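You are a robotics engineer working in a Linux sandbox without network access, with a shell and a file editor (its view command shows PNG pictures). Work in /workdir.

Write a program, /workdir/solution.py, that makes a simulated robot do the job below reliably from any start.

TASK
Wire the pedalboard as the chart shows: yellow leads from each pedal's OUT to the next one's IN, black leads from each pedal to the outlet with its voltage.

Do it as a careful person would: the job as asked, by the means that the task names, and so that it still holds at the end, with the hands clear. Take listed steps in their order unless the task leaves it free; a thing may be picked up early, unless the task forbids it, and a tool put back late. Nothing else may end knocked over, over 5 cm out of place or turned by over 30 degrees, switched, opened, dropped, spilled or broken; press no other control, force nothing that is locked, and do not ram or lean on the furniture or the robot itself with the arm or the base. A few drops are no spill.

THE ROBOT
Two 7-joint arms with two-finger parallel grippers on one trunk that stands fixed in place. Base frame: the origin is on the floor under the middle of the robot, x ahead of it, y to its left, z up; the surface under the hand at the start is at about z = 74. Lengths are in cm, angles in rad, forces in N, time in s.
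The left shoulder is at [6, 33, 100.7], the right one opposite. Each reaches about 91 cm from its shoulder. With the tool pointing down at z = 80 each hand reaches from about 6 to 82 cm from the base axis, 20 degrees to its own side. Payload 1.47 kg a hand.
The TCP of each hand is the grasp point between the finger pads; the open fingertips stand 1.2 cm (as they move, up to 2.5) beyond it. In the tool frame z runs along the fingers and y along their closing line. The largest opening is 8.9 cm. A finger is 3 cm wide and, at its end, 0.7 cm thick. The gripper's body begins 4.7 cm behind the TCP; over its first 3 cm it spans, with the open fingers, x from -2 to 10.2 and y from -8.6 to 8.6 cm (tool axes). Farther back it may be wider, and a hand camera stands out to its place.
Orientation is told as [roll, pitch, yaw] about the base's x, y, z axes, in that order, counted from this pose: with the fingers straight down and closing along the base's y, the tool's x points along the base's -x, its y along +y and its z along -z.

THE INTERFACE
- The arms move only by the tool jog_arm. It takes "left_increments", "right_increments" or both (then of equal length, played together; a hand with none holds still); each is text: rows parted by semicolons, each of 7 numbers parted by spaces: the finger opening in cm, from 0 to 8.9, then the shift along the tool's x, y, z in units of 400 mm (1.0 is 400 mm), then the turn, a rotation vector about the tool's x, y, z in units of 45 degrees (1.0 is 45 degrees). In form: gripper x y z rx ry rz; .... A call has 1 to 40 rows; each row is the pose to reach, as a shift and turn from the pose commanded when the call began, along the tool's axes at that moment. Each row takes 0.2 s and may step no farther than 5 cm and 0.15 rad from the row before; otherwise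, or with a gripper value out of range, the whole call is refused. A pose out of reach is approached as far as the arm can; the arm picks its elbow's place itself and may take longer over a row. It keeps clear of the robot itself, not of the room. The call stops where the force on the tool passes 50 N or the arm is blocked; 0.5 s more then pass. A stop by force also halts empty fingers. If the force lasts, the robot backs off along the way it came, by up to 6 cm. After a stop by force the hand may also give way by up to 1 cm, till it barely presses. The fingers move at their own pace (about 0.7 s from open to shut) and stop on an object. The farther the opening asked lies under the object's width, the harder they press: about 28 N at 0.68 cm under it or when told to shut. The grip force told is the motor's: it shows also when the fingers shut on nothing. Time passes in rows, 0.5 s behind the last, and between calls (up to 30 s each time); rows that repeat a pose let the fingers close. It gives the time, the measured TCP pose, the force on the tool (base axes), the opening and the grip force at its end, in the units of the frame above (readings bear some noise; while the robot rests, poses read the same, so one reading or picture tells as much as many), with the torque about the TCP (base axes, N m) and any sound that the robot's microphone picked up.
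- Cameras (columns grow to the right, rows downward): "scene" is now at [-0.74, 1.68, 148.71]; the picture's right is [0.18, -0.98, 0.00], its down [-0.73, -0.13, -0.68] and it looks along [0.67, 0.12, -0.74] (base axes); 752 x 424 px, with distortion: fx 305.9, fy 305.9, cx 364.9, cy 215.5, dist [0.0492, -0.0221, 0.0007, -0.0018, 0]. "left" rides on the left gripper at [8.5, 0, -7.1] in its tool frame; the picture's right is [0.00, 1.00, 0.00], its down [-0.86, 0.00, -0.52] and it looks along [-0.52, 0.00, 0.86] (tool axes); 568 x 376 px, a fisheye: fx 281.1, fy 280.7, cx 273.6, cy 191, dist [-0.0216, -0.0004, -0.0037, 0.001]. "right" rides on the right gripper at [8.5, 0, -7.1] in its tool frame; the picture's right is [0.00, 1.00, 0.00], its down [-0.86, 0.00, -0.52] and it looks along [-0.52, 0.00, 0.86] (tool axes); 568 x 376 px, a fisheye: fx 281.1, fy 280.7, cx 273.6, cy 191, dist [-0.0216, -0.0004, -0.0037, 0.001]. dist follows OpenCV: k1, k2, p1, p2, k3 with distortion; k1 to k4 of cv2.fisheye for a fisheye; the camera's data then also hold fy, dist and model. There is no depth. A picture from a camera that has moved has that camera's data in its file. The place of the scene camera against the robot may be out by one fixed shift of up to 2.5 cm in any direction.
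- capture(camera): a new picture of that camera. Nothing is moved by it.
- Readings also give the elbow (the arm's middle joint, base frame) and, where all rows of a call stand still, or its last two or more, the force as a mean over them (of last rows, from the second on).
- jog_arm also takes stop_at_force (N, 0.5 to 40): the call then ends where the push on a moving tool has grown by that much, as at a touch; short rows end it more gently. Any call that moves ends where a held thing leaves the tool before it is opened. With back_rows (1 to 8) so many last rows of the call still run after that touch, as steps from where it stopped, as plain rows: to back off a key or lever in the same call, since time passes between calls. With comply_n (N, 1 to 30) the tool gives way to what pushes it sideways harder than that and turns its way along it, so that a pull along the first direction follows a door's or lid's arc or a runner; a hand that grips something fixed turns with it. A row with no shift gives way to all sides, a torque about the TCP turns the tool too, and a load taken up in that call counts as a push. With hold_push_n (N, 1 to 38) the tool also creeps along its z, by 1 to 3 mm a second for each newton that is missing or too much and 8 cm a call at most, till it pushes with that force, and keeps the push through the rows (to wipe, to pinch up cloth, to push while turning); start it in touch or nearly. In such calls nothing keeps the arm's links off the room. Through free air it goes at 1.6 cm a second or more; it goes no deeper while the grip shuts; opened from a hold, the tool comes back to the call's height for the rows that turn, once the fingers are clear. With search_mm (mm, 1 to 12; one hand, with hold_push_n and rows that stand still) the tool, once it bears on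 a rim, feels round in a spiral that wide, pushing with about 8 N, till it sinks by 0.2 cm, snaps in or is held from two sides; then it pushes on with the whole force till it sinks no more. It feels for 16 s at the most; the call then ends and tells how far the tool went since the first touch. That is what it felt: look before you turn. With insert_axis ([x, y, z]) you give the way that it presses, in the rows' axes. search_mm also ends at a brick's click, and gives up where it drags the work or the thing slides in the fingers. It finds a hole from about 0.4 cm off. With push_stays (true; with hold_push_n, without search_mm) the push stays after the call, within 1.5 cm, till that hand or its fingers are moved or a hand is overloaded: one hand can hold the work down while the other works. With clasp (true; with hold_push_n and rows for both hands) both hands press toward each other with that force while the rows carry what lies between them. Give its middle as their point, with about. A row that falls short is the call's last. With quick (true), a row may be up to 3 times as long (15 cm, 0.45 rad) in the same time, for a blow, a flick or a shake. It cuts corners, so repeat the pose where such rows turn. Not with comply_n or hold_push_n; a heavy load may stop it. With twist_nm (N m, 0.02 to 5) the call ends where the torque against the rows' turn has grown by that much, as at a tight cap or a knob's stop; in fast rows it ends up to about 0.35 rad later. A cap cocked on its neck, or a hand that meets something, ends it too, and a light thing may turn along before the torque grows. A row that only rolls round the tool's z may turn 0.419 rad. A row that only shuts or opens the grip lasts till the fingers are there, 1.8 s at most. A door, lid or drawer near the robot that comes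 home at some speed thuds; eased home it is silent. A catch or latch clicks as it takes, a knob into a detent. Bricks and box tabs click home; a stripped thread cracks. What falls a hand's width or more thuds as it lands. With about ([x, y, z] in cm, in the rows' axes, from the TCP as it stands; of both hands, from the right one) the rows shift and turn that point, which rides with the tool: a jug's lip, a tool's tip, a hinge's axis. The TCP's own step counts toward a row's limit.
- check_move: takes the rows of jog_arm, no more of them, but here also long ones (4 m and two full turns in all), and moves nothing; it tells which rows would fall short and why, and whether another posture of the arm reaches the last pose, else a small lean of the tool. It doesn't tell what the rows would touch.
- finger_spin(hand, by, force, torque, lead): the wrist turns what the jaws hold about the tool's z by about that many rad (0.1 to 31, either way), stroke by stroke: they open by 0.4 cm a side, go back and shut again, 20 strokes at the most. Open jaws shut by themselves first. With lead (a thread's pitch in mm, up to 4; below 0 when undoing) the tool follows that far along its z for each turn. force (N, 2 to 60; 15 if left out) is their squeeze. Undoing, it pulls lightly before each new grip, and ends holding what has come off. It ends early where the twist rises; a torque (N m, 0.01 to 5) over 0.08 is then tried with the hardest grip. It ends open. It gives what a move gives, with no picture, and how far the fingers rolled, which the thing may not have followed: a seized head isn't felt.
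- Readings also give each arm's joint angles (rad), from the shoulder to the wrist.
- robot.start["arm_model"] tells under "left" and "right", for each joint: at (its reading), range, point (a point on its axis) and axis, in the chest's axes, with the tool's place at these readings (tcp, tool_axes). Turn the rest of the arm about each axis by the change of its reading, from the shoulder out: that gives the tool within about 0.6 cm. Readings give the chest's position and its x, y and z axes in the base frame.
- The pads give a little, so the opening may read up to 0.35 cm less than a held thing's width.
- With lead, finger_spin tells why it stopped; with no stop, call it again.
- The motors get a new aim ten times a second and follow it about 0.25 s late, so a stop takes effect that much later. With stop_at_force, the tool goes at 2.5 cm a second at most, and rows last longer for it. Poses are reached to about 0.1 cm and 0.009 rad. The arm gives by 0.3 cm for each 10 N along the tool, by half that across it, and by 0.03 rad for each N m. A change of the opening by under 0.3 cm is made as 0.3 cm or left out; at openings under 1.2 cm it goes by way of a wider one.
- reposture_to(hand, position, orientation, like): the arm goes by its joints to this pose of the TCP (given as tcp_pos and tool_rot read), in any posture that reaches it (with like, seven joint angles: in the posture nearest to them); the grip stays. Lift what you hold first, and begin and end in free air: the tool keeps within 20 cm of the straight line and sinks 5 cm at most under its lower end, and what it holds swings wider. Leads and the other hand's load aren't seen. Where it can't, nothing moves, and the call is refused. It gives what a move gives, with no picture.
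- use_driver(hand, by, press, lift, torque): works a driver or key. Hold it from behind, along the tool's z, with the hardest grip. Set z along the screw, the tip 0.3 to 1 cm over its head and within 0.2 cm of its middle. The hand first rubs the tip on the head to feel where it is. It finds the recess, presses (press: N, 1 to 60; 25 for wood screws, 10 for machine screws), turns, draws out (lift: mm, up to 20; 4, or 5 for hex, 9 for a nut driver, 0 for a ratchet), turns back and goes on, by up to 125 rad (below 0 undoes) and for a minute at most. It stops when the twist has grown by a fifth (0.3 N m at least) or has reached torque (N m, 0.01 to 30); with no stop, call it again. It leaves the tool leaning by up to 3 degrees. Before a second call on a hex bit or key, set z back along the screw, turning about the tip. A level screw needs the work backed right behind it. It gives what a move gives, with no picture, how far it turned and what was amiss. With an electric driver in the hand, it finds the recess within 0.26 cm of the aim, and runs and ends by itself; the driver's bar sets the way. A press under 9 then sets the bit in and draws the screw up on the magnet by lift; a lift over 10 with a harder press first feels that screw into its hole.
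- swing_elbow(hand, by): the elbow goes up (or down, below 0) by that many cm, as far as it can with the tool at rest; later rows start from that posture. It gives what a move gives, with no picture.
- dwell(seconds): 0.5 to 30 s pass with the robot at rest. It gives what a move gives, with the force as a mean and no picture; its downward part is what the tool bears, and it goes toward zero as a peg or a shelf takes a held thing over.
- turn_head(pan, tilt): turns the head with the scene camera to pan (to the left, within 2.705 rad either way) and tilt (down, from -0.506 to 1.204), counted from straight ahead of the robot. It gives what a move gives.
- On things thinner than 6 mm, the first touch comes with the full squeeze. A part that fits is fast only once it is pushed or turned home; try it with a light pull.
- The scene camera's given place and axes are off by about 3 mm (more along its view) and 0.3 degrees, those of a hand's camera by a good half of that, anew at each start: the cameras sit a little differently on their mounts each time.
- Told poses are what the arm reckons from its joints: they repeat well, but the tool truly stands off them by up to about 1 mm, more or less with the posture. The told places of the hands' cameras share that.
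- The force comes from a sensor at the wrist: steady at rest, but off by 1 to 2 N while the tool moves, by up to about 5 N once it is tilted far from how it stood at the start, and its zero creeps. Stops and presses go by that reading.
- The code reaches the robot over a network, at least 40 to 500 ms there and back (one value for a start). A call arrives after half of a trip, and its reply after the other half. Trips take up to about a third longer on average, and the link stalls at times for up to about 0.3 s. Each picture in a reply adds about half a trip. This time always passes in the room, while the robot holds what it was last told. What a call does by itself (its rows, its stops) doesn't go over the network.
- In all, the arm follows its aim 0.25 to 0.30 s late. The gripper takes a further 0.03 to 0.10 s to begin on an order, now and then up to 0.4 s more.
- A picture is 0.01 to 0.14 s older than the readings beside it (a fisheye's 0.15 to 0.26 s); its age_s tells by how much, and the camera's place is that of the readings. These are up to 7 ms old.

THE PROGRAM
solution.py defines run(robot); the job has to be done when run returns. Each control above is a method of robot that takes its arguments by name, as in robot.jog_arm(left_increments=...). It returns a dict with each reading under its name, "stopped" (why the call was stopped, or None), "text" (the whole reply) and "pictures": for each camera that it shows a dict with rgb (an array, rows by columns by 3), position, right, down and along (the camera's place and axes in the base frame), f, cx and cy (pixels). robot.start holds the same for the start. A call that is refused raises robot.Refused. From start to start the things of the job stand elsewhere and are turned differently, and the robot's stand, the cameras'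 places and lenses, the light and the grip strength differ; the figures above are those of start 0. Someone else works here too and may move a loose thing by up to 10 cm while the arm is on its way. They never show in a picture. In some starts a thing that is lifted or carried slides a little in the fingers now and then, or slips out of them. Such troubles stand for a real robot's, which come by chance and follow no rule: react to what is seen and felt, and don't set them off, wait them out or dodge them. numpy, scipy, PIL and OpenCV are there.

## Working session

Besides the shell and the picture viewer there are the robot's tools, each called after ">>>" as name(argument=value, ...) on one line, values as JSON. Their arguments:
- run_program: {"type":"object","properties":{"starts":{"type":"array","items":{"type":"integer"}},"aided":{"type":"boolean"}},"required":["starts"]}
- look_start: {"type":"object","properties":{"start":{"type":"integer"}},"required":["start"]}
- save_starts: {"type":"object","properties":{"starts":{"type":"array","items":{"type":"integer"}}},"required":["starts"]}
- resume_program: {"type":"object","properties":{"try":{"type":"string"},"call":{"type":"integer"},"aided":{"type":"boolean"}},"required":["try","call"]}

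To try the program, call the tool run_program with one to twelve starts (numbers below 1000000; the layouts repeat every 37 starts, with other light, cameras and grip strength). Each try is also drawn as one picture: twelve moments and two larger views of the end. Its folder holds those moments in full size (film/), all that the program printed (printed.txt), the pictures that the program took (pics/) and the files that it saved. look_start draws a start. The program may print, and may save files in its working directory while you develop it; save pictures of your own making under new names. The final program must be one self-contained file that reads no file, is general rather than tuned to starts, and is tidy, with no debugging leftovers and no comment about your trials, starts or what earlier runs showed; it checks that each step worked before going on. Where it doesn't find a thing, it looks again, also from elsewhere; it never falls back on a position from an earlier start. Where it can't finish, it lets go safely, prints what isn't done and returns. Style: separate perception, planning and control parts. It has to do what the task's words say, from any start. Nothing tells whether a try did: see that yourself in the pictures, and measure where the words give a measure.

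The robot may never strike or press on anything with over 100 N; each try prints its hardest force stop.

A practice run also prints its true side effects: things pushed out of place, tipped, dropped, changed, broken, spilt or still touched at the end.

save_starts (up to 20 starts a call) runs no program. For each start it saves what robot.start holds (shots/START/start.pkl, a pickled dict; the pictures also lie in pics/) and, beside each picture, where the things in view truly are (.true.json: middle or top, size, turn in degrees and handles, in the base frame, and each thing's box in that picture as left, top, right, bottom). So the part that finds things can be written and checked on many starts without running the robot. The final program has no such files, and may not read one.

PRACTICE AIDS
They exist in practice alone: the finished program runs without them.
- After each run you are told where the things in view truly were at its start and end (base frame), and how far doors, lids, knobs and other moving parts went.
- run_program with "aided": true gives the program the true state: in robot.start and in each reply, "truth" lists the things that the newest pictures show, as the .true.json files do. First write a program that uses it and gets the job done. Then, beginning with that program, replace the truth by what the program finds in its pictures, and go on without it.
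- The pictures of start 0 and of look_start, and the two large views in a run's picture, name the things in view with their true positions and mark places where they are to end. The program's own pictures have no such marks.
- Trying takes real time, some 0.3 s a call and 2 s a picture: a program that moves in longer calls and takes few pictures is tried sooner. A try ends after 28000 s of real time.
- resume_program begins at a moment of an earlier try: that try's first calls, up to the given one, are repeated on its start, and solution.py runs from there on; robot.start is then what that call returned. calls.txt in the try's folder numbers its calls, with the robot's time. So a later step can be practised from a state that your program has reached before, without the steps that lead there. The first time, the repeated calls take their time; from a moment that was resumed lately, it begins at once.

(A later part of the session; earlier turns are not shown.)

View /workdir/runs/037_start130/film.png

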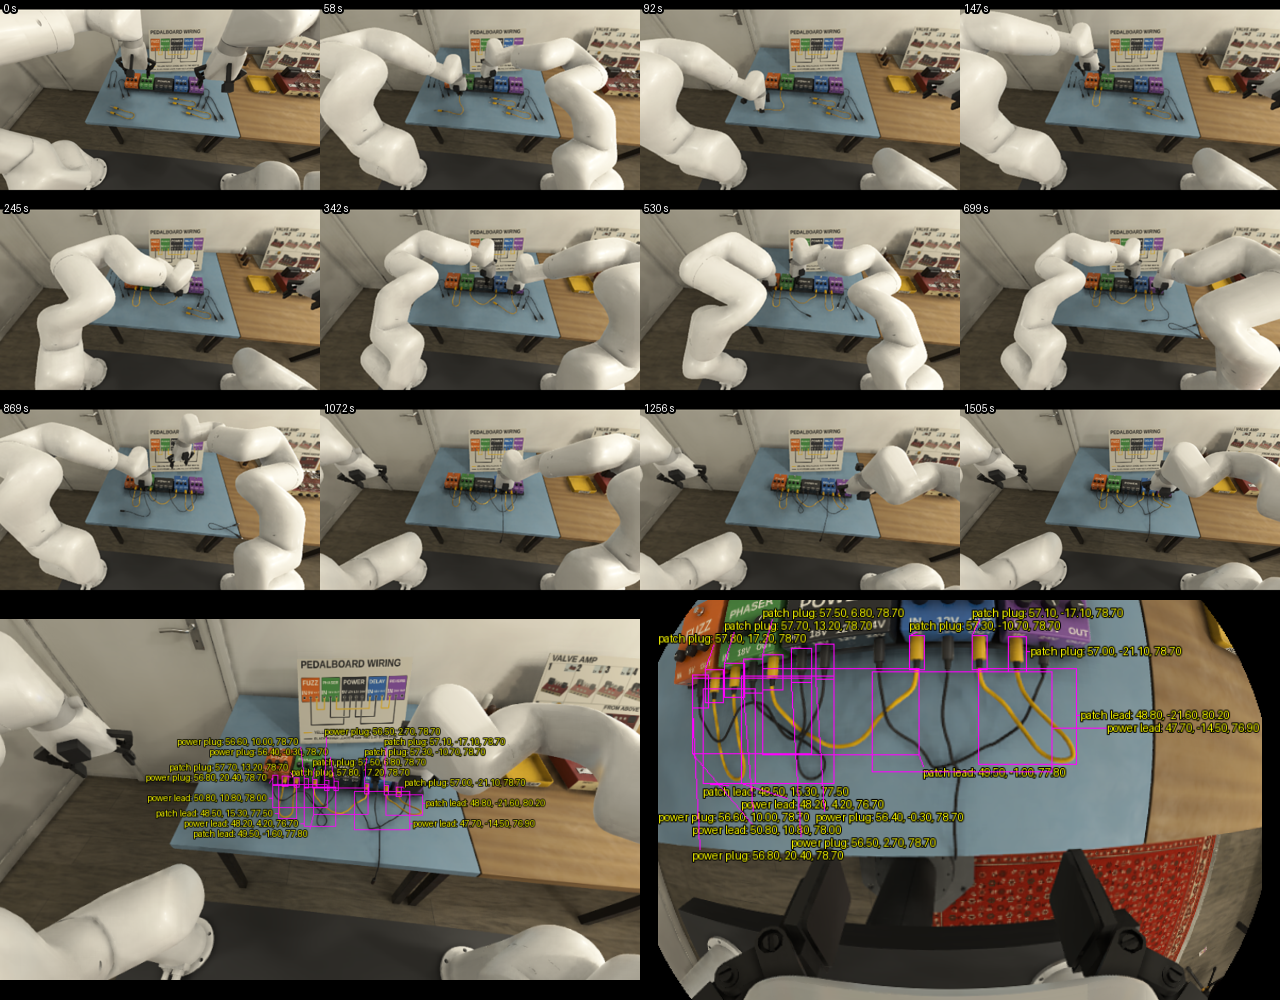

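```bash
cd /workdir; wc -l src/*.py; cat src/00_head.py src/50_job.py
```

```text
  176 src/00_head.py
  159 src/10_view.py
  205 src/20_table.py
   54 src/25_hand.py
  418 src/30_plan.py
  187 src/40_control.py
  581 src/50_job.py
 1780 total
"""Wire a pedalboard: three yellow patch leads and four black power leads.

Lengths are in cm and angles in rad, in the robot's base frame. The board's own
frame has u into the pedals' front faces and v along them, to the left.
A plug is held by its barrel with the hand camera over its pin.
"""
import functools
import itertools
from dataclasses import dataclass, replace

import cv2
import numpy as np
from scipy import ndimage
from scipy.optimize import least_squares
from scipy.spatial.transform import Rotation

# ------------------------------------------------------------------ the things


@dataclass(frozen=True)
class Kind:
    """The build of one kind of lead."""
    name: str
    pin: float          # length of the metal pin
    pin_radius: float
    radius: float       # of the barrel
    cord: float         # length from boot to boot
    cord_radius: float


PATCH = Kind('patch', 3.0, 0.32, 0.7, 25.5, 0.27)
POWER = Kind('power', 1.0, 0.275, 0.6, 32.0, 0.18)
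BARREL, BOOT = 2.6, 1.0
STUB = BARREL / 2 + BOOT    # from a plug's middle to its cord

TABLE_Z, TABLE_COLOUR = 74.0, (0.82, 1.0, 1.12)
BOARD_RISE, SOCKET_RISE, PEDAL_RISE, KNOB_RISE = 3.0, 4.73, 7.0, 8.8
BOARD_HALF, BOARD_DEPTH, FOOT_PLACE = 28.4, 12.5, 26.0
PEDAL_HALF, PEDAL_DEPTH = 4.6, 11.8

# The pedals in signal order: name, supply, place along the board, hue of the case.
PEDALS = (('FUZZ', '9V', 22.4, 18), ('PHASER', '18V', 12.0, 122),
          ('DELAY', '12V', -12.0, 215), ('REVERB', '24V', -22.4, 280))
OUTLETS = {'9V': 4.65, '18V': 1.55, '12V': -1.55, '24V': -4.65}
SOCKETS = {f'POWER {volts}': v for volts, v in OUTLETS.items()}
for _name, _volts, _v, _ in PEDALS:
    SOCKETS.update({f'{_name} IN': _v + 3.2, f'{_name} {_volts}': _v, f'{_name} OUT': _v - 3.2})

# Bare places (u, v) on the tops, clear of the knobs and footswitches.
BARE_TOPS = ([(4.0, v) for v in np.linspace(-4.2, 4.2, 7)]
             + [(8.0, pedal[2] + side) for pedal in PEDALS for side in (-2.9, 2.9)])


@dataclass(frozen=True)
class Link:
    """One lead of the chart."""
    kind: Kind
    sockets: tuple

    @property
    def place(self):
        return np.mean([SOCKETS[socket] for socket in self.sockets])


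# The power leads go from the outside in, so that no cord hangs before an outlet still to be used.
PATCH_LINKS = [Link(PATCH, (f'{a[0]} OUT', f'{b[0]} IN')) for a, b in zip(PEDALS, PEDALS[1:])]
POWER_LINKS = [Link(POWER, (f'{PEDALS[k][0]} {PEDALS[k][1]}', f'POWER {PEDALS[k][1]}')) for k in (0, 3, 1, 2)]
CHART = PATCH_LINKS + POWER_LINKS

# The gripper, in its tool frame.
PAD_HALF, FINGER_REACH = 1.6, 2.5
WIDE = 8.9
HANDS = ('left', 'right')

# -------------------------------------------------------------------- geometry

TOOL_DOWN = np.diag([-1.0, 1.0, -1.0])
UP = np.array([0.0, 0.0, 1.0])


def wrap(angle):
    return (angle + np.pi) % (2 * np.pi) - np.pi


def ahead(heading):
    """The level unit vector with this heading."""
    return np.stack(np.broadcast_arrays(np.cos(heading), np.sin(heading), 0.0), -1)


def bearing(vector):
    return np.arctan2(vector[..., 1], vector[..., 0])


def tool_axes(roll_pitch_yaw):
    return Rotation.from_euler('xyz', roll_pitch_yaw).as_matrix() @ TOOL_DOWN


@dataclass
class Pose:
    """A TCP pose: the heading of the camera's side, and the fingers' tilt that way."""
    at: np.ndarray
    heading: float
    tilt: float = 0.0

    @property
    def axes(self):
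        return tool_axes([0.0, self.tilt, self.heading + np.pi])

    def moved(self, shift):
        return Pose(self.at + shift, self.heading, self.tilt)

    def risen(self, rise):
        return Pose(np.r_[self.at[:2], TABLE_Z + rise], self.heading, self.tilt)

    def toward(self, other, share):
        return Pose(*(a + share * (b - a) for a, b in ((self.at, other.at), (self.heading, other.heading),
                                                       (self.tilt, other.tilt))))


@dataclass
class Board:
    """Where the middle of the pedals' front faces stands, and which way they face."""
    x: float
    y: float
    heading: float

    def point(self, u, v, rise=0.0):
        c, s = np.cos(self.heading), np.sin(self.heading)
        return np.stack(np.broadcast_arrays(self.x + u * c - v * s, self.y + u * s + v * c, TABLE_Z + rise), -1)

    def local(self, point):
        c, s = np.cos(self.heading), np.sin(self.heading)
        dx, dy = point[..., 0] - self.x, point[..., 1] - self.y
        return dx * c + dy * s, dy * c - dx * s

    def socket(self, name):
        return self.point(0.0, SOCKETS[name], SOCKET_RISE)

    def tail(self, name):
        """Where the cord leaves the plug in this socket."""
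        return self.point(-BARREL - BOOT, SOCKETS[name], SOCKET_RISE)

    def distance(self, point):
        """The level distance from the board's outline."""
        u, v = self.local(point)
        return np.hypot(np.maximum(np.maximum(-u, u - BOARD_DEPTH), 0), np.maximum(abs(v) - BOARD_HALF, 0))


@dataclass(eq=False)
class Plug:
    """A loose plug; its shoulder is where the pin leaves the barrel."""
    kind: Kind
    shoulder: np.ndarray
    heading: float
    score: float = 0.0
    range: float = 0.0

    def along(self, distance):
        return self.shoulder + np.multiply.outer(distance, ahead(self.heading))

    @property
    def middle(self):
        return self.along(-BARREL / 2)

    @property
    def tail(self):
        return self.along(-BARREL - BOOT)

    def overlaps(self, other):
        """Whether both are sightings of the same barrel, or of the same pin."""
        way = other.middle - self.middle
        return (abs(way @ ahead(self.heading)) < 2.2 and abs(way @ ahead(self.heading + np.pi / 2)) < 0.9
                or np.linalg.norm(other.shoulder - self.shoulder) < 0.9)

    def is_like(self, other, within=1.2):
        return np.linalg.norm(other.middle - self.middle) < within and abs(wrap(other.heading - self.heading)) < 0.5
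# --------------------------------------------------------------------- the job

FIRM_PUSHES, LIGHT_PUSHES = (36.0, 42.0, 46.0), (28.0,)


class Job:
    """Wires the chart lead by lead: one hand takes a plug to its socket while the other holds the board down."""
    ROUNDS, TRIES = 3, 16

    def __init__(self, robot):
        self.sounds = set()
        self.arms = {hand: Arm(robot, hand, self.sounds) for hand in HANDS}
        self.parked = set()
        self.board = self.table = None
        self.order = {link: link.place for link in CHART}
        self.taken, self.snapped = set(), set()
        self.bystanders = {link: [] for link in CHART}
        self.mate_sides = {}
        self.misses, self.tugs, self.landings = [], [], []

    # ---- moving about

    def go(self, arm, pose):
        """Bring this empty hand to a pose above the table, with the other one out of the way."""
        self.park(self.other(arm))
        self.parked.discard(arm.hand)
        arm.withdraw()
        above = within_reach(arm.shoulder, pose.risen(max(pose.at[2] - TABLE_Z, TRAVEL_RISE)))
        return arm.travel(above)

    def park(self, arm):
        if arm.hand not in self.parked:
            arm.withdraw()
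            arm.travel(Pose(arm.shoulder + [30.0, 19.0 * arm.side, 3.0], 0.5 * arm.side, 0.2))
            self.parked.add(arm.hand)

    def other(self, arm):
        return self.arms[HANDS[1 - HANDS.index(arm.hand)]]

    def nearest_arm(self, point):
        return min(self.arms.values(), key=lambda arm: np.linalg.norm(point - arm.shoulder))

    # ---- looking

    def look_from(self, pose):
        """The nearer arm, and its view from this pose."""
        arm = self.nearest_arm(pose.at)
        self.go(arm, pose)
        pose = within_reach(arm.shoulder, pose)
        if arm.opening < WIDE or not arm.is_at(pose):
            arm.move(pose, pose, opening=WIDE)
        return arm, arm.look()

    def find_board(self):
        looks = []
        for x, y in ((52, 30), (52, -15), (62, 8), (42, 8), (60, 45), (60, -35)):
            looks.append(self.look_from(Pose(np.array([x, y, TABLE_Z + 26.0]), 0.0, 0.55)))
            rough = spot_board([view for _, view in looks]) if len(looks) > 1 else None
            if rough and any([self.track_board(*look, guess=rough, within=3.0) for look in looks]):
                return True
        return False

    def track_board(self, arm, view, guess=None, within=1.3):
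        """Take the board's pose from this arm's view, if it shows it this near to where it was thought to be."""
        guess = guess or self.board
        fit, v = fit_board(view, guess), guess.local(view.position)[1]
        if not fit or np.linalg.norm(fit[0].point(0, v) - guess.point(0, v)) > within:
            log('BOARD None', fit)  #DEV
            return False
        log('BOARD', np.array([fit[0].x, fit[0].y, 100 * fit[0].heading]), fit[1])  #DEV
        self.board = fit[0]
        arm.setbacks.append(fit[1])
        return True

    def survey(self, u, v):
        """A map of the table from above this place; a board that shows to have been moved is found anew."""
        _, view = self.look_from(Pose(self.board.point(u, v, 25.5), self.board.heading, 0.33))
        if shows_moved(view, self.board):
            log('MOVED')  #DEV
            self.find_board()
        self.table = TableMap(view, self.board)
        return self.table

    def loose_plugs(self, table, kind):
        """The plugs in the view that are not the seated ones."""
        seated = table.view.flatten(np.reshape([table.board.point(u, SOCKETS[socket], SOCKET_RISE)
                                                for socket in self.taken for u in (-1.3, -2.6)], (-1, 3)), table.Z)
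        return [plug for plug in table.plugs(kind)
                if np.all(np.linalg.norm(seated - plug.middle, axis=1) > (1.2 if plug.score > 0.85 else 2.0))]

    def best_grasp(self, table, plug, socket):
        grasps = [plan_grasp(table, plug, socket, arm, self.taken) for arm in self.arms.values()]
        grasps = [grasp for grasp in grasps if grasp]
        for grasp in grasps:
            grasp.cost += 0.004 * np.linalg.norm(plug.middle - self.arms[grasp.hand].shoulder) + self.missed(plug)
        return min(grasps, key=lambda grasp: grasp.cost, default=None)

    def missed(self, plug):
        return sum(plug.is_like(miss) for miss in self.misses)

    # ---- one lead

    def wire(self, link):
        """Seat both ends of one lead; a lead whose second end keeps failing is drawn out and begun anew."""
        failures = searches = 0
        for _ in range(self.TRIES):
            if 'pop' in self.sounds:
                self.secure(link)
            empty = [socket for socket in link.sockets if socket not in self.taken]
            log('LINK', link.sockets, 'attempt', _, 'empty', empty); log_state(self)  #DEV
            if not empty or searches == 2:
                return
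            anchor = next(iter(set(link.sockets) - set(empty)), None)
            if not anchor:
                searches += not self.first_end(link)
            elif failures < 7:
                failures += 1 if self.second_end(link, anchor, empty[0]) else 2
            else:
                failures = 0
                self.begin_anew(link, anchor)

    def first_end(self, link):
        """Work toward seating one plug of a loose lead of the right kind; False if none is to be seen."""
        place, side, tables = self.order[link], np.sign(link.place) or 1, []
        spots = [(-21, place), (-21, place + 16), (-21, place - 16)] if link.kind is PATCH else [(-13, place)]
        for u, v in spots + [(-4, 35 * side), (-22, 26 * side), (-20, 0), (-13, -30 * side), (-4, -35 * side)]:
            table = self.survey(u, v)
            tables.append(table)
            plugs = [plug for plug in self.loose_plugs(table, link.kind) if plug.score > 0.65]
            choices = [self.rate_first(table, link, plug, plugs) for plug in plugs if plug.range < 48]
            choices = sorted(filter(None, choices), key=lambda choice: choice[0])
            if choices:
                break
        else:
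            if any(self.fetch_stray(table, link.kind) for table in tables):
                return True
            self.find_board()
            return False
        _, plug, twin, grasp, hoist = choices[0]
        log('FIRST', len(plugs), np.array(table.board.local(plug.middle)), plug.heading, 'twin', twin and np.array(table.board.local(twin.middle)), 'cost', choices[0][0], grasp and (grasp.hand, grasp.socket, grasp.crowding, grasp.direct), [round(float(c[0]), 1) for c in choices])  #DEV
        self.bystanders[link] = [other for other in plugs if other not in (plug, twin)]
        if not grasp or self.missed(plug) > 1:
            path, _ = table.follow(link.kind, plug.tail, plug.heading + np.pi)
            cord = Cord(link.kind, path, STUB + 0.5 * np.arange(len(path)), plug)
            self.misses.append(plug)
            if self.tug(table, cord, shifted_lays(table, cord)) or not grasp:
                return True
        self.place(grasp, None, hoist, plan_draw(table, plug))
        return True

    def fetch_stray(self, table, kind):
        """Drag a lead whose plugs are hidden onto bare table, by either end in turn; False if this view shows none."""
        path = find_stray(table, kind)
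        if path is None:
            return False
        cord = Cord(kind, path[::(-1) ** len(self.tugs)], 2 * STUB + 0.5 * np.arange(len(path)))
        return self.tug(table, cord, trailed_lays(cord))

    def rate_first(self, table, link, plug, plugs):
        """The cost of beginning the link with this plug; with it the plug, its twin, the grasp and whether to hoist.

        Of the power leads, the one nearest the board goes first, before finished cords cover it.
        A lead lies in a U. If the turn to its socket opens the U, the twin stays on the bare table;
        if it closes it, the twin swings round toward the board.
        """
        twin = find_twin(table, plug, plugs)
        unfinished = any(len(self.taken & set(other.sockets)) == 1 for other in CHART if other.kind is link.kind)
        if unfinished and not twin:
            return None
        twin_side = np.sign((twin.middle - plug.middle) @ ahead(plug.heading + np.pi / 2)) if twin else 0.0
        socket = link.sockets[1] if link.kind is PATCH and twin_side > 0 else link.sockets[0]
        grasp = self.best_grasp(table, plug, socket)
        ends = [plug, twin] if twin else [plug]
        hoist = runs_under_board(table, ends)
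        u, v = table.board.local(np.mean([end.middle for end in ends], axis=0))
        if link.kind is PATCH:
            cost = 0.3 * abs(v - self.order[link]) + 1.0 * hoist
        else:
            hoist |= u > -6 or np.linalg.norm(plug.middle - table.board.socket(socket)) < 20
            cost = 0.2 * abs(v) + 6.0 * ramp(-v * np.sign(link.place), 0, 15)
< truncated lines 366-466 >
... not in the fingers."""
        seen = abs(arm.gap - 2 * held.kind.radius) < 0.25 and measure_held(view, held)
        log('HOLD', arm.gap, held.shoulder, np.array(seen))  #DEV
        if not seen:
            return None
        arm.sightings.append(held.shoulder[1] + seen[1])
        shoulder = held.shoulder + seen[0] * held.way
        shoulder[1] = arm.camera_bias
        return Held(held.kind, shoulder, held.tilt)

    def lift(self, arm, held, draw):
        """Draw the held plug so far pin first and raise it; if its pin is under something, back it out instead."""
        start = arm.pose.moved(0.3 * UP)
        tip = start.at + start.axes @ (held.shoulder + held.kind.pin * held.way)
        for shift in (draw if self.board.distance(tip) > 1.0 else -BACK_OUT, -BACK_OUT):
            low = start.moved(shift * ahead(start.heading))
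            if shift and is_free(low, arm.gap, self.board, arm, self.taken):
                log('SLIDE', shift)  #DEV
                arm.move(start, low, step=0.5, stop_at_force=8.0)
            if arm.move(arm.pose.risen(CARRY_RISE + 1.5), step=0.5, stop_at_force=5.0):
                break

    def carry(self, arm, held, socket, tether, hoist):
        """Take the held plug to just before and above its socket, ready to stop if the cord snags."""
        board, start = self.board, arm.pose
        u, goal = board.local(start.at)[0], SOCKETS[socket]
        before = held.pose_for(board.point(-held.kind.pin - 2.6, goal, CARRY_RISE), board.heading)
        log('CARRY hoist', hoist)  #DEV
        if hoist:
            return self.hoist(arm, held.kind) and self.lay_out(arm, held.kind, socket, before)
        path = [start.risen(before.at[2] - TABLE_Z)]
        if u > -7:
            path.append(path[0].moved(-(u + 8) * ahead(board.heading)))
        if tether is None:
            path.append(held.pose_for(board.point(-11, goal, CARRY_RISE), board.heading))
        return arm.move(*path, before, step=0.5, stop_at_force=5.0 if tether is not None else 8.0)

    def hoist(self, arm, kind):
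        """Lift the held lead until it hangs free, hauling it this way and that if it catches; False if it stays so."""
        lift = plan_lift(self.board, kind, arm.shoulder, arm.pose)
        arm.move(*lift, step=0.5, stop_at_force=4.0)
        for haul in plan_hauls(self.board, kind, arm.shoulder, lift[0]):
            if not arm.stopped:
                break
            log('HAUL')  #DEV
            arm.move(*haul, step=0.5, stop_at_force=8.0)
            if not arm.stopped:
                arm.move(replace(lift[-1], heading=self.board.heading), step=0.5, stop_at_force=6.0)
        return not arm.stopped

    def lay_out(self, arm, kind, socket, before):
        """Bring the hanging lead down to this pose, leaving its other plug on bare table."""
        landing = plan_landing(self.table, kind, socket, arm.shoulder, self.landings)
        log('LANDING', np.array(self.board.local(landing)))  #DEV
        self.landings.append(landing)
        self.mate_sides[socket] = np.sign(self.board.local(landing)[1] - SOCKETS[socket])
        over, *arc = laying_arc(kind, arm.shoulder, landing, before)
        arm.move(over, over, over, over, step=0.5, stop_at_force=8.0)
        return arm.move(*arc, step=0.5, stop_at_force=8.0)

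    def insert(self, arm, held, socket):
        """Seat the held plug while the other hand holds the board down; False if it is still in the fingers."""
        self.sounds.discard('snap')
        entered = self.steady(self.other(arm), socket) and self.enter(arm, held, socket)
        if entered:
            self.taken.add(socket)
            self.seat(arm, held, socket, FIRM_PUSHES)
            arm.let_go(held.kind)
        self.park(self.other(arm))
        return entered

    def steady(self, helper, socket):
        self.parked.discard(helper.hand)
        for pose in plan_steadying(self.board, socket, helper.shoulder)[:2]:
            log('STEADY', np.array(self.board.local(pose.at)), pose.heading, pose.tilt)  #DEV
            helper.withdraw()
            helper.travel(within_reach(helper.shoulder, pose.risen(TRAVEL_RISE)))
            if helper.touch_down(pose):
                return True
        return False

    def push(self, arm, home, kind, force):
        """Push the plug toward home with the board held down, unless it has snapped in already."""
        helper = self.other(arm)
        if 'snap' not in self.sounds:
            helper.press_down(-ahead(home.heading))
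            arm.push_home(home, kind.pin, force)
            helper.relax()
        log('INSERT', self.sounds, 'off', arm.pose.at - home.at, 'tilt', arm.pose.tilt - home.tilt, 'yaw', arm.pose.heading - home.heading)  #DEV

    def enter(self, arm, held, socket):
        """Push the pin into the socket, feeling round for its mouth if need be; else come away and give False."""
        board, pin = self.board, held.kind.pin
        inward, home = ahead(board.heading), held.pose_for(board.socket(socket), board.heading)
        near = home.moved(-(pin + 0.6) * inward)
        arm.move(near.risen(arm.pose.at[2] - TABLE_Z), step=2.0)
        for search in (0, 4, 8):
            arm.move(near, step=0.5, stop_at_force=8.0)
            if not arm.is_at(near):
                break
            arm.settle(near)
            arm.move(home.moved(-0.4 * pin * inward), step=0.2, stop_at_force=7.0)
            if search:
                arm.jog([arm.pose] * 3, hold_push_n=9, search_mm=search, insert_axis=held.way.tolist(),
                        about=(held.shoulder + pin * held.way).tolist())
                if np.linalg.norm(np.cross(arm.pose.at - home.at, inward)) > 0.1 * search + 0.5:
                    break
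            self.push(arm, home, held.kind, 32.0)
            if 'snap' in self.sounds or (home.at - arm.pose.at) @ inward < pin - 0.35:
                return True
            arm.move(arm.pose.moved(-0.8 * inward), step=0.5)
        clear = arm.pose.moved(((near.at - arm.pose.at) @ inward - 0.8) * inward)
        arm.move(clear, clear.moved(4.0 * UP), step=1.5)
        return False

    def seat(self, arm, held, socket, forces):
        """Until the entered plug has snapped in, look again, grip it anew and push with the next of these forces."""
        kind, helper = held.kind, self.other(arm)
        held = hold_for(kind, held.tilt, GRIP_BACK - 0.2, arm.camera_bias)
        for force in forces:
            if 'snap' in self.sounds:
                break
            arm.grip(2 * kind.radius + 0.7)
            if not self.track_board(arm, arm.look(), within=3.0):
                self.track_board(helper, helper.look(), within=3.0)
            home = held.pose_for(self.board.socket(socket), self.board.heading)
            arm.move(home.moved(-0.6 * ahead(home.heading)), step=1.0)
            arm.rest = arm.read('force')
            arm.grip(0.0)
            if arm.gap < kind.radius:
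                self.taken.discard(socket)
                return
            self.push(arm, home, kind, force)
        if 'snap' in self.sounds:
            self.snapped.add(socket)

    def set_down(self, arm, held, socket, tether):
        """Lay the held plug on bare table, where a hand that reaches its socket can take it anew."""
        board = self.board
        shoulders = [arm.shoulder, self.nearest_arm(board.socket(socket)).shoulder]
        spot = plan_set_down(self.table, arm.pose.at, shoulders, tether is not None and (tether, held.kind.cord - 7))
        log('SETDOWN', np.array(board.local(spot)))  #DEV
        pose = held.pose_for(spot + 1.3 * ahead(board.heading) + held.kind.radius * UP, board.heading)
        height = CARRY_RISE + FINGER_REACH
        arm.move(arm.pose.risen(height), pose.risen(height), step=0.5, stop_at_force=8.0)
        arm.lower(arm.pose.risen(pose.at[2] - TABLE_Z + 0.1), 5.0)
        arm.let_go(held.kind)

    def tug(self, table, cord, lays):
        """Bring a plug that can't be taken where it lies onto bare table; False if there is no way."""
        def cost(tug):
            return tug.cost + sum(1.5 * (np.linalg.norm(tug.pinch.at - old.pinch.at) < 2.5)
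                                  + 1.5 * (np.linalg.norm(tug.goal.at - old.goal.at) < 4.0) for old in self.tugs)

        tug = min((tug for arm in self.arms.values() for tug in plan_tugs(table, cord, lays, arm, self.taken)),
                  key=cost, default=None)
        log('TUG', tug and (tug.hand, np.array(table.board.local(tug.pinch.at)), np.array(table.board.local(tug.goal.at)), tug.pinch.heading, tug.goal.heading, tug.cost, tug.pinch.tilt, 'PLUG' * bool(tug.plug)))  #DEV
        if not tug:
            return False
        self.tugs.append(tug)
        arm = self.arms[tug.hand]
        self.go(arm, tug.pinch)
        pinch = self.line_up(arm, cord.kind, tug)
        if pinch and arm.lower(pinch.moved(-0.15 * UP), 3.0) < 1.5:
            arm.grip(0.0)
            arm.move(arm.pose.risen(4.5), tug.goal.risen(4.5), tug.goal.moved(0.4 * UP), step=0.5, stop_at_force=5.0)
            arm.grip(3.5)
        arm.withdraw()
        return True

    def line_up(self, arm, kind, tug):
        """Move in above the plug or the cord, which may arch over the table; gives the pinch on it, or None."""
        pinch = tug.pinch
        for _ in range(3):
            arm.move(pinch.risen(HOVER_RISE), opening=tug.opening)
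            table = TableMap(arm.look(), self.board)
            if tug.plug:
                seen = table.find_again(tug.plug)
                log('  SHIFT', seen and seen.middle - tug.plug.middle)  #DEV
                return seen and pinch.moved(seen.middle - tug.plug.middle)
            shift = table.cord_beside(kind, pinch.risen(kind.cord_radius).at, pinch.heading)
            log('  SHIFT', shift)  #DEV
            if shift is None:
                return None
            pinch = pinch.moved(shift)
            if np.linalg.norm(shift) < 0.8:
                return None if hits_board(pinch, tug.opening, self.board, self.taken) else pinch
        return None

    # ---- seated plugs

    def reach_for(self, socket, kind):
        """Bring open fingers round the plug in this socket, and the other hand onto the board; gives arm and hold."""
        arm = self.nearest_arm(self.board.socket(socket))
        held = hold_for(kind, 0.1, GRIP_BACK, arm.camera_bias)
        above = held.pose_for(self.board.point(-4.0, SOCKETS[socket], CARRY_RISE + 2.0), self.board.heading)
        self.go(arm, above)
        arm.move(above, opening=2 * kind.radius + 0.9)
        if self.track_board(arm, arm.look()) and self.steady(self.other(arm), socket):
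            pose = held.pose_for(self.board.point(-0.2, SOCKETS[socket], SOCKET_RISE), self.board.heading)
            arm.move(pose.risen(arm.pose.at[2] - TABLE_Z))
            if arm.lower(pose) < 0.3:
                return arm, held
        return arm, None

    def reseat(self, socket, kind, forces):
        """Feel for the plug in this socket and push it home again; False if the fingers don't get there."""
        self.sounds.discard('snap')
        arm, held = self.reach_for(socket, kind)
        if held:
            self.seat(arm, held, socket, forces)
        arm.let_go(kind)
        return bool(held)

    def secure(self, link):
        """After a plug was heard to come loose: see which are left, and push those of this lead home again."""
        self.sounds.clear()
        self.inspect()
        for socket in sorted(self.taken & set(link.sockets)):
            self.reseat(socket, link.kind, FIRM_PUSHES)

    def begin_anew(self, link, anchor):
        """Draw the seated plug out, lift its lead free of whatever holds it, and seat it again."""
        arm, held = self.reach_for(anchor, link.kind)
        helper, inward = self.other(arm), ahead(self.board.heading)
        log('ANEW', anchor, bool(held))  #DEV
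        drawn = None
        if held:
            arm.grip(0.0)
            helper.press_down(inward)
            arm.move(arm.pose.moved(-(link.kind.pin + 2.0) * inward), step=0.4)
            helper.relax()
            drawn = self.check_hold(arm, held, arm.look())
            self.sounds.discard('snap')
        if drawn:
            self.sounds.clear()
            self.taken.discard(anchor)
            self.snapped.discard(anchor)
            self.park(helper)
            self.deliver(arm, drawn, anchor, None, True)
            return
        if held and 'pop' not in self.sounds and self.steady(helper, anchor):
            self.seat(arm, held, anchor, LIGHT_PUSHES)
        arm.let_go(link.kind)

    # ---- the whole board

    def inspect(self):
        """Look down on the row of plugs, and strike off those that neither two views nor the fingers find."""
        for place in (17.0, 0.0, -17.0):
            missing = [(socket, link.kind) for link in CHART for socket in link.sockets
                       if socket in self.taken and abs(SOCKETS[socket] - place) < 8.5]
            for u, rise in ((-6.5, 16.0), (-4.0, 20.0)):
                if missing:
                    arm, view = self.look_from(Pose(self.board.point(u, place, rise), self.board.heading, 0.55))
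                    if not self.track_board(arm, view):
                        self.find_board()
                    missing = [plug for plug in missing if not shows_seated(view, self.board, *plug)]
                    log('NOT SEATED', missing) if missing else 0  #DEV
            for socket, kind in missing:
                if not self.reseat(socket, kind, LIGHT_PUSHES):
                    self.taken.discard(socket)

    def left_over(self):
        return [link for link in self.order if not self.taken >= set(link.sockets)]

    def choose_order(self):
        plugs = self.loose_plugs(self.survey(-21, 4), PATCH)
        self.order = plan_order(self.board, [plug for plug in plugs if plug.score > 0.65])
        log('ORDER', len(plugs), [(l.sockets[0], round(float(v))) for l, v in self.order.items()][:3])  #DEV

    def wire_all(self):
        for _ in range(self.ROUNDS):
            for link in self.left_over():
                self.wire(link)
            self.inspect()
            if not self.left_over():
                break
        log('END'); [self.survey(-17, v) for v in (12, -12)]  #DEV

    def finish(self):
        """Take the hands away, and tell what is not done."""
        for arm in self.arms.values():
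            self.park(arm)
        for link in self.left_over():
            print(f'Not done: the {link.kind.name} lead from {link.sockets[0]} to {link.sockets[1]}.')
        for socket in sorted(self.taken - self.snapped):
            print(f'The plug in {socket} was not heard to snap home.')


def run(robot):
    job = Job(robot)
    try:
        if job.find_board():
            job.choose_order()
            job.wire_all()
        else:
            print('The pedalboard was not found.')
    except robot.Refused as refusal:
        print(f'Stopped at a refused call: {refusal}')
    job.finish()
```

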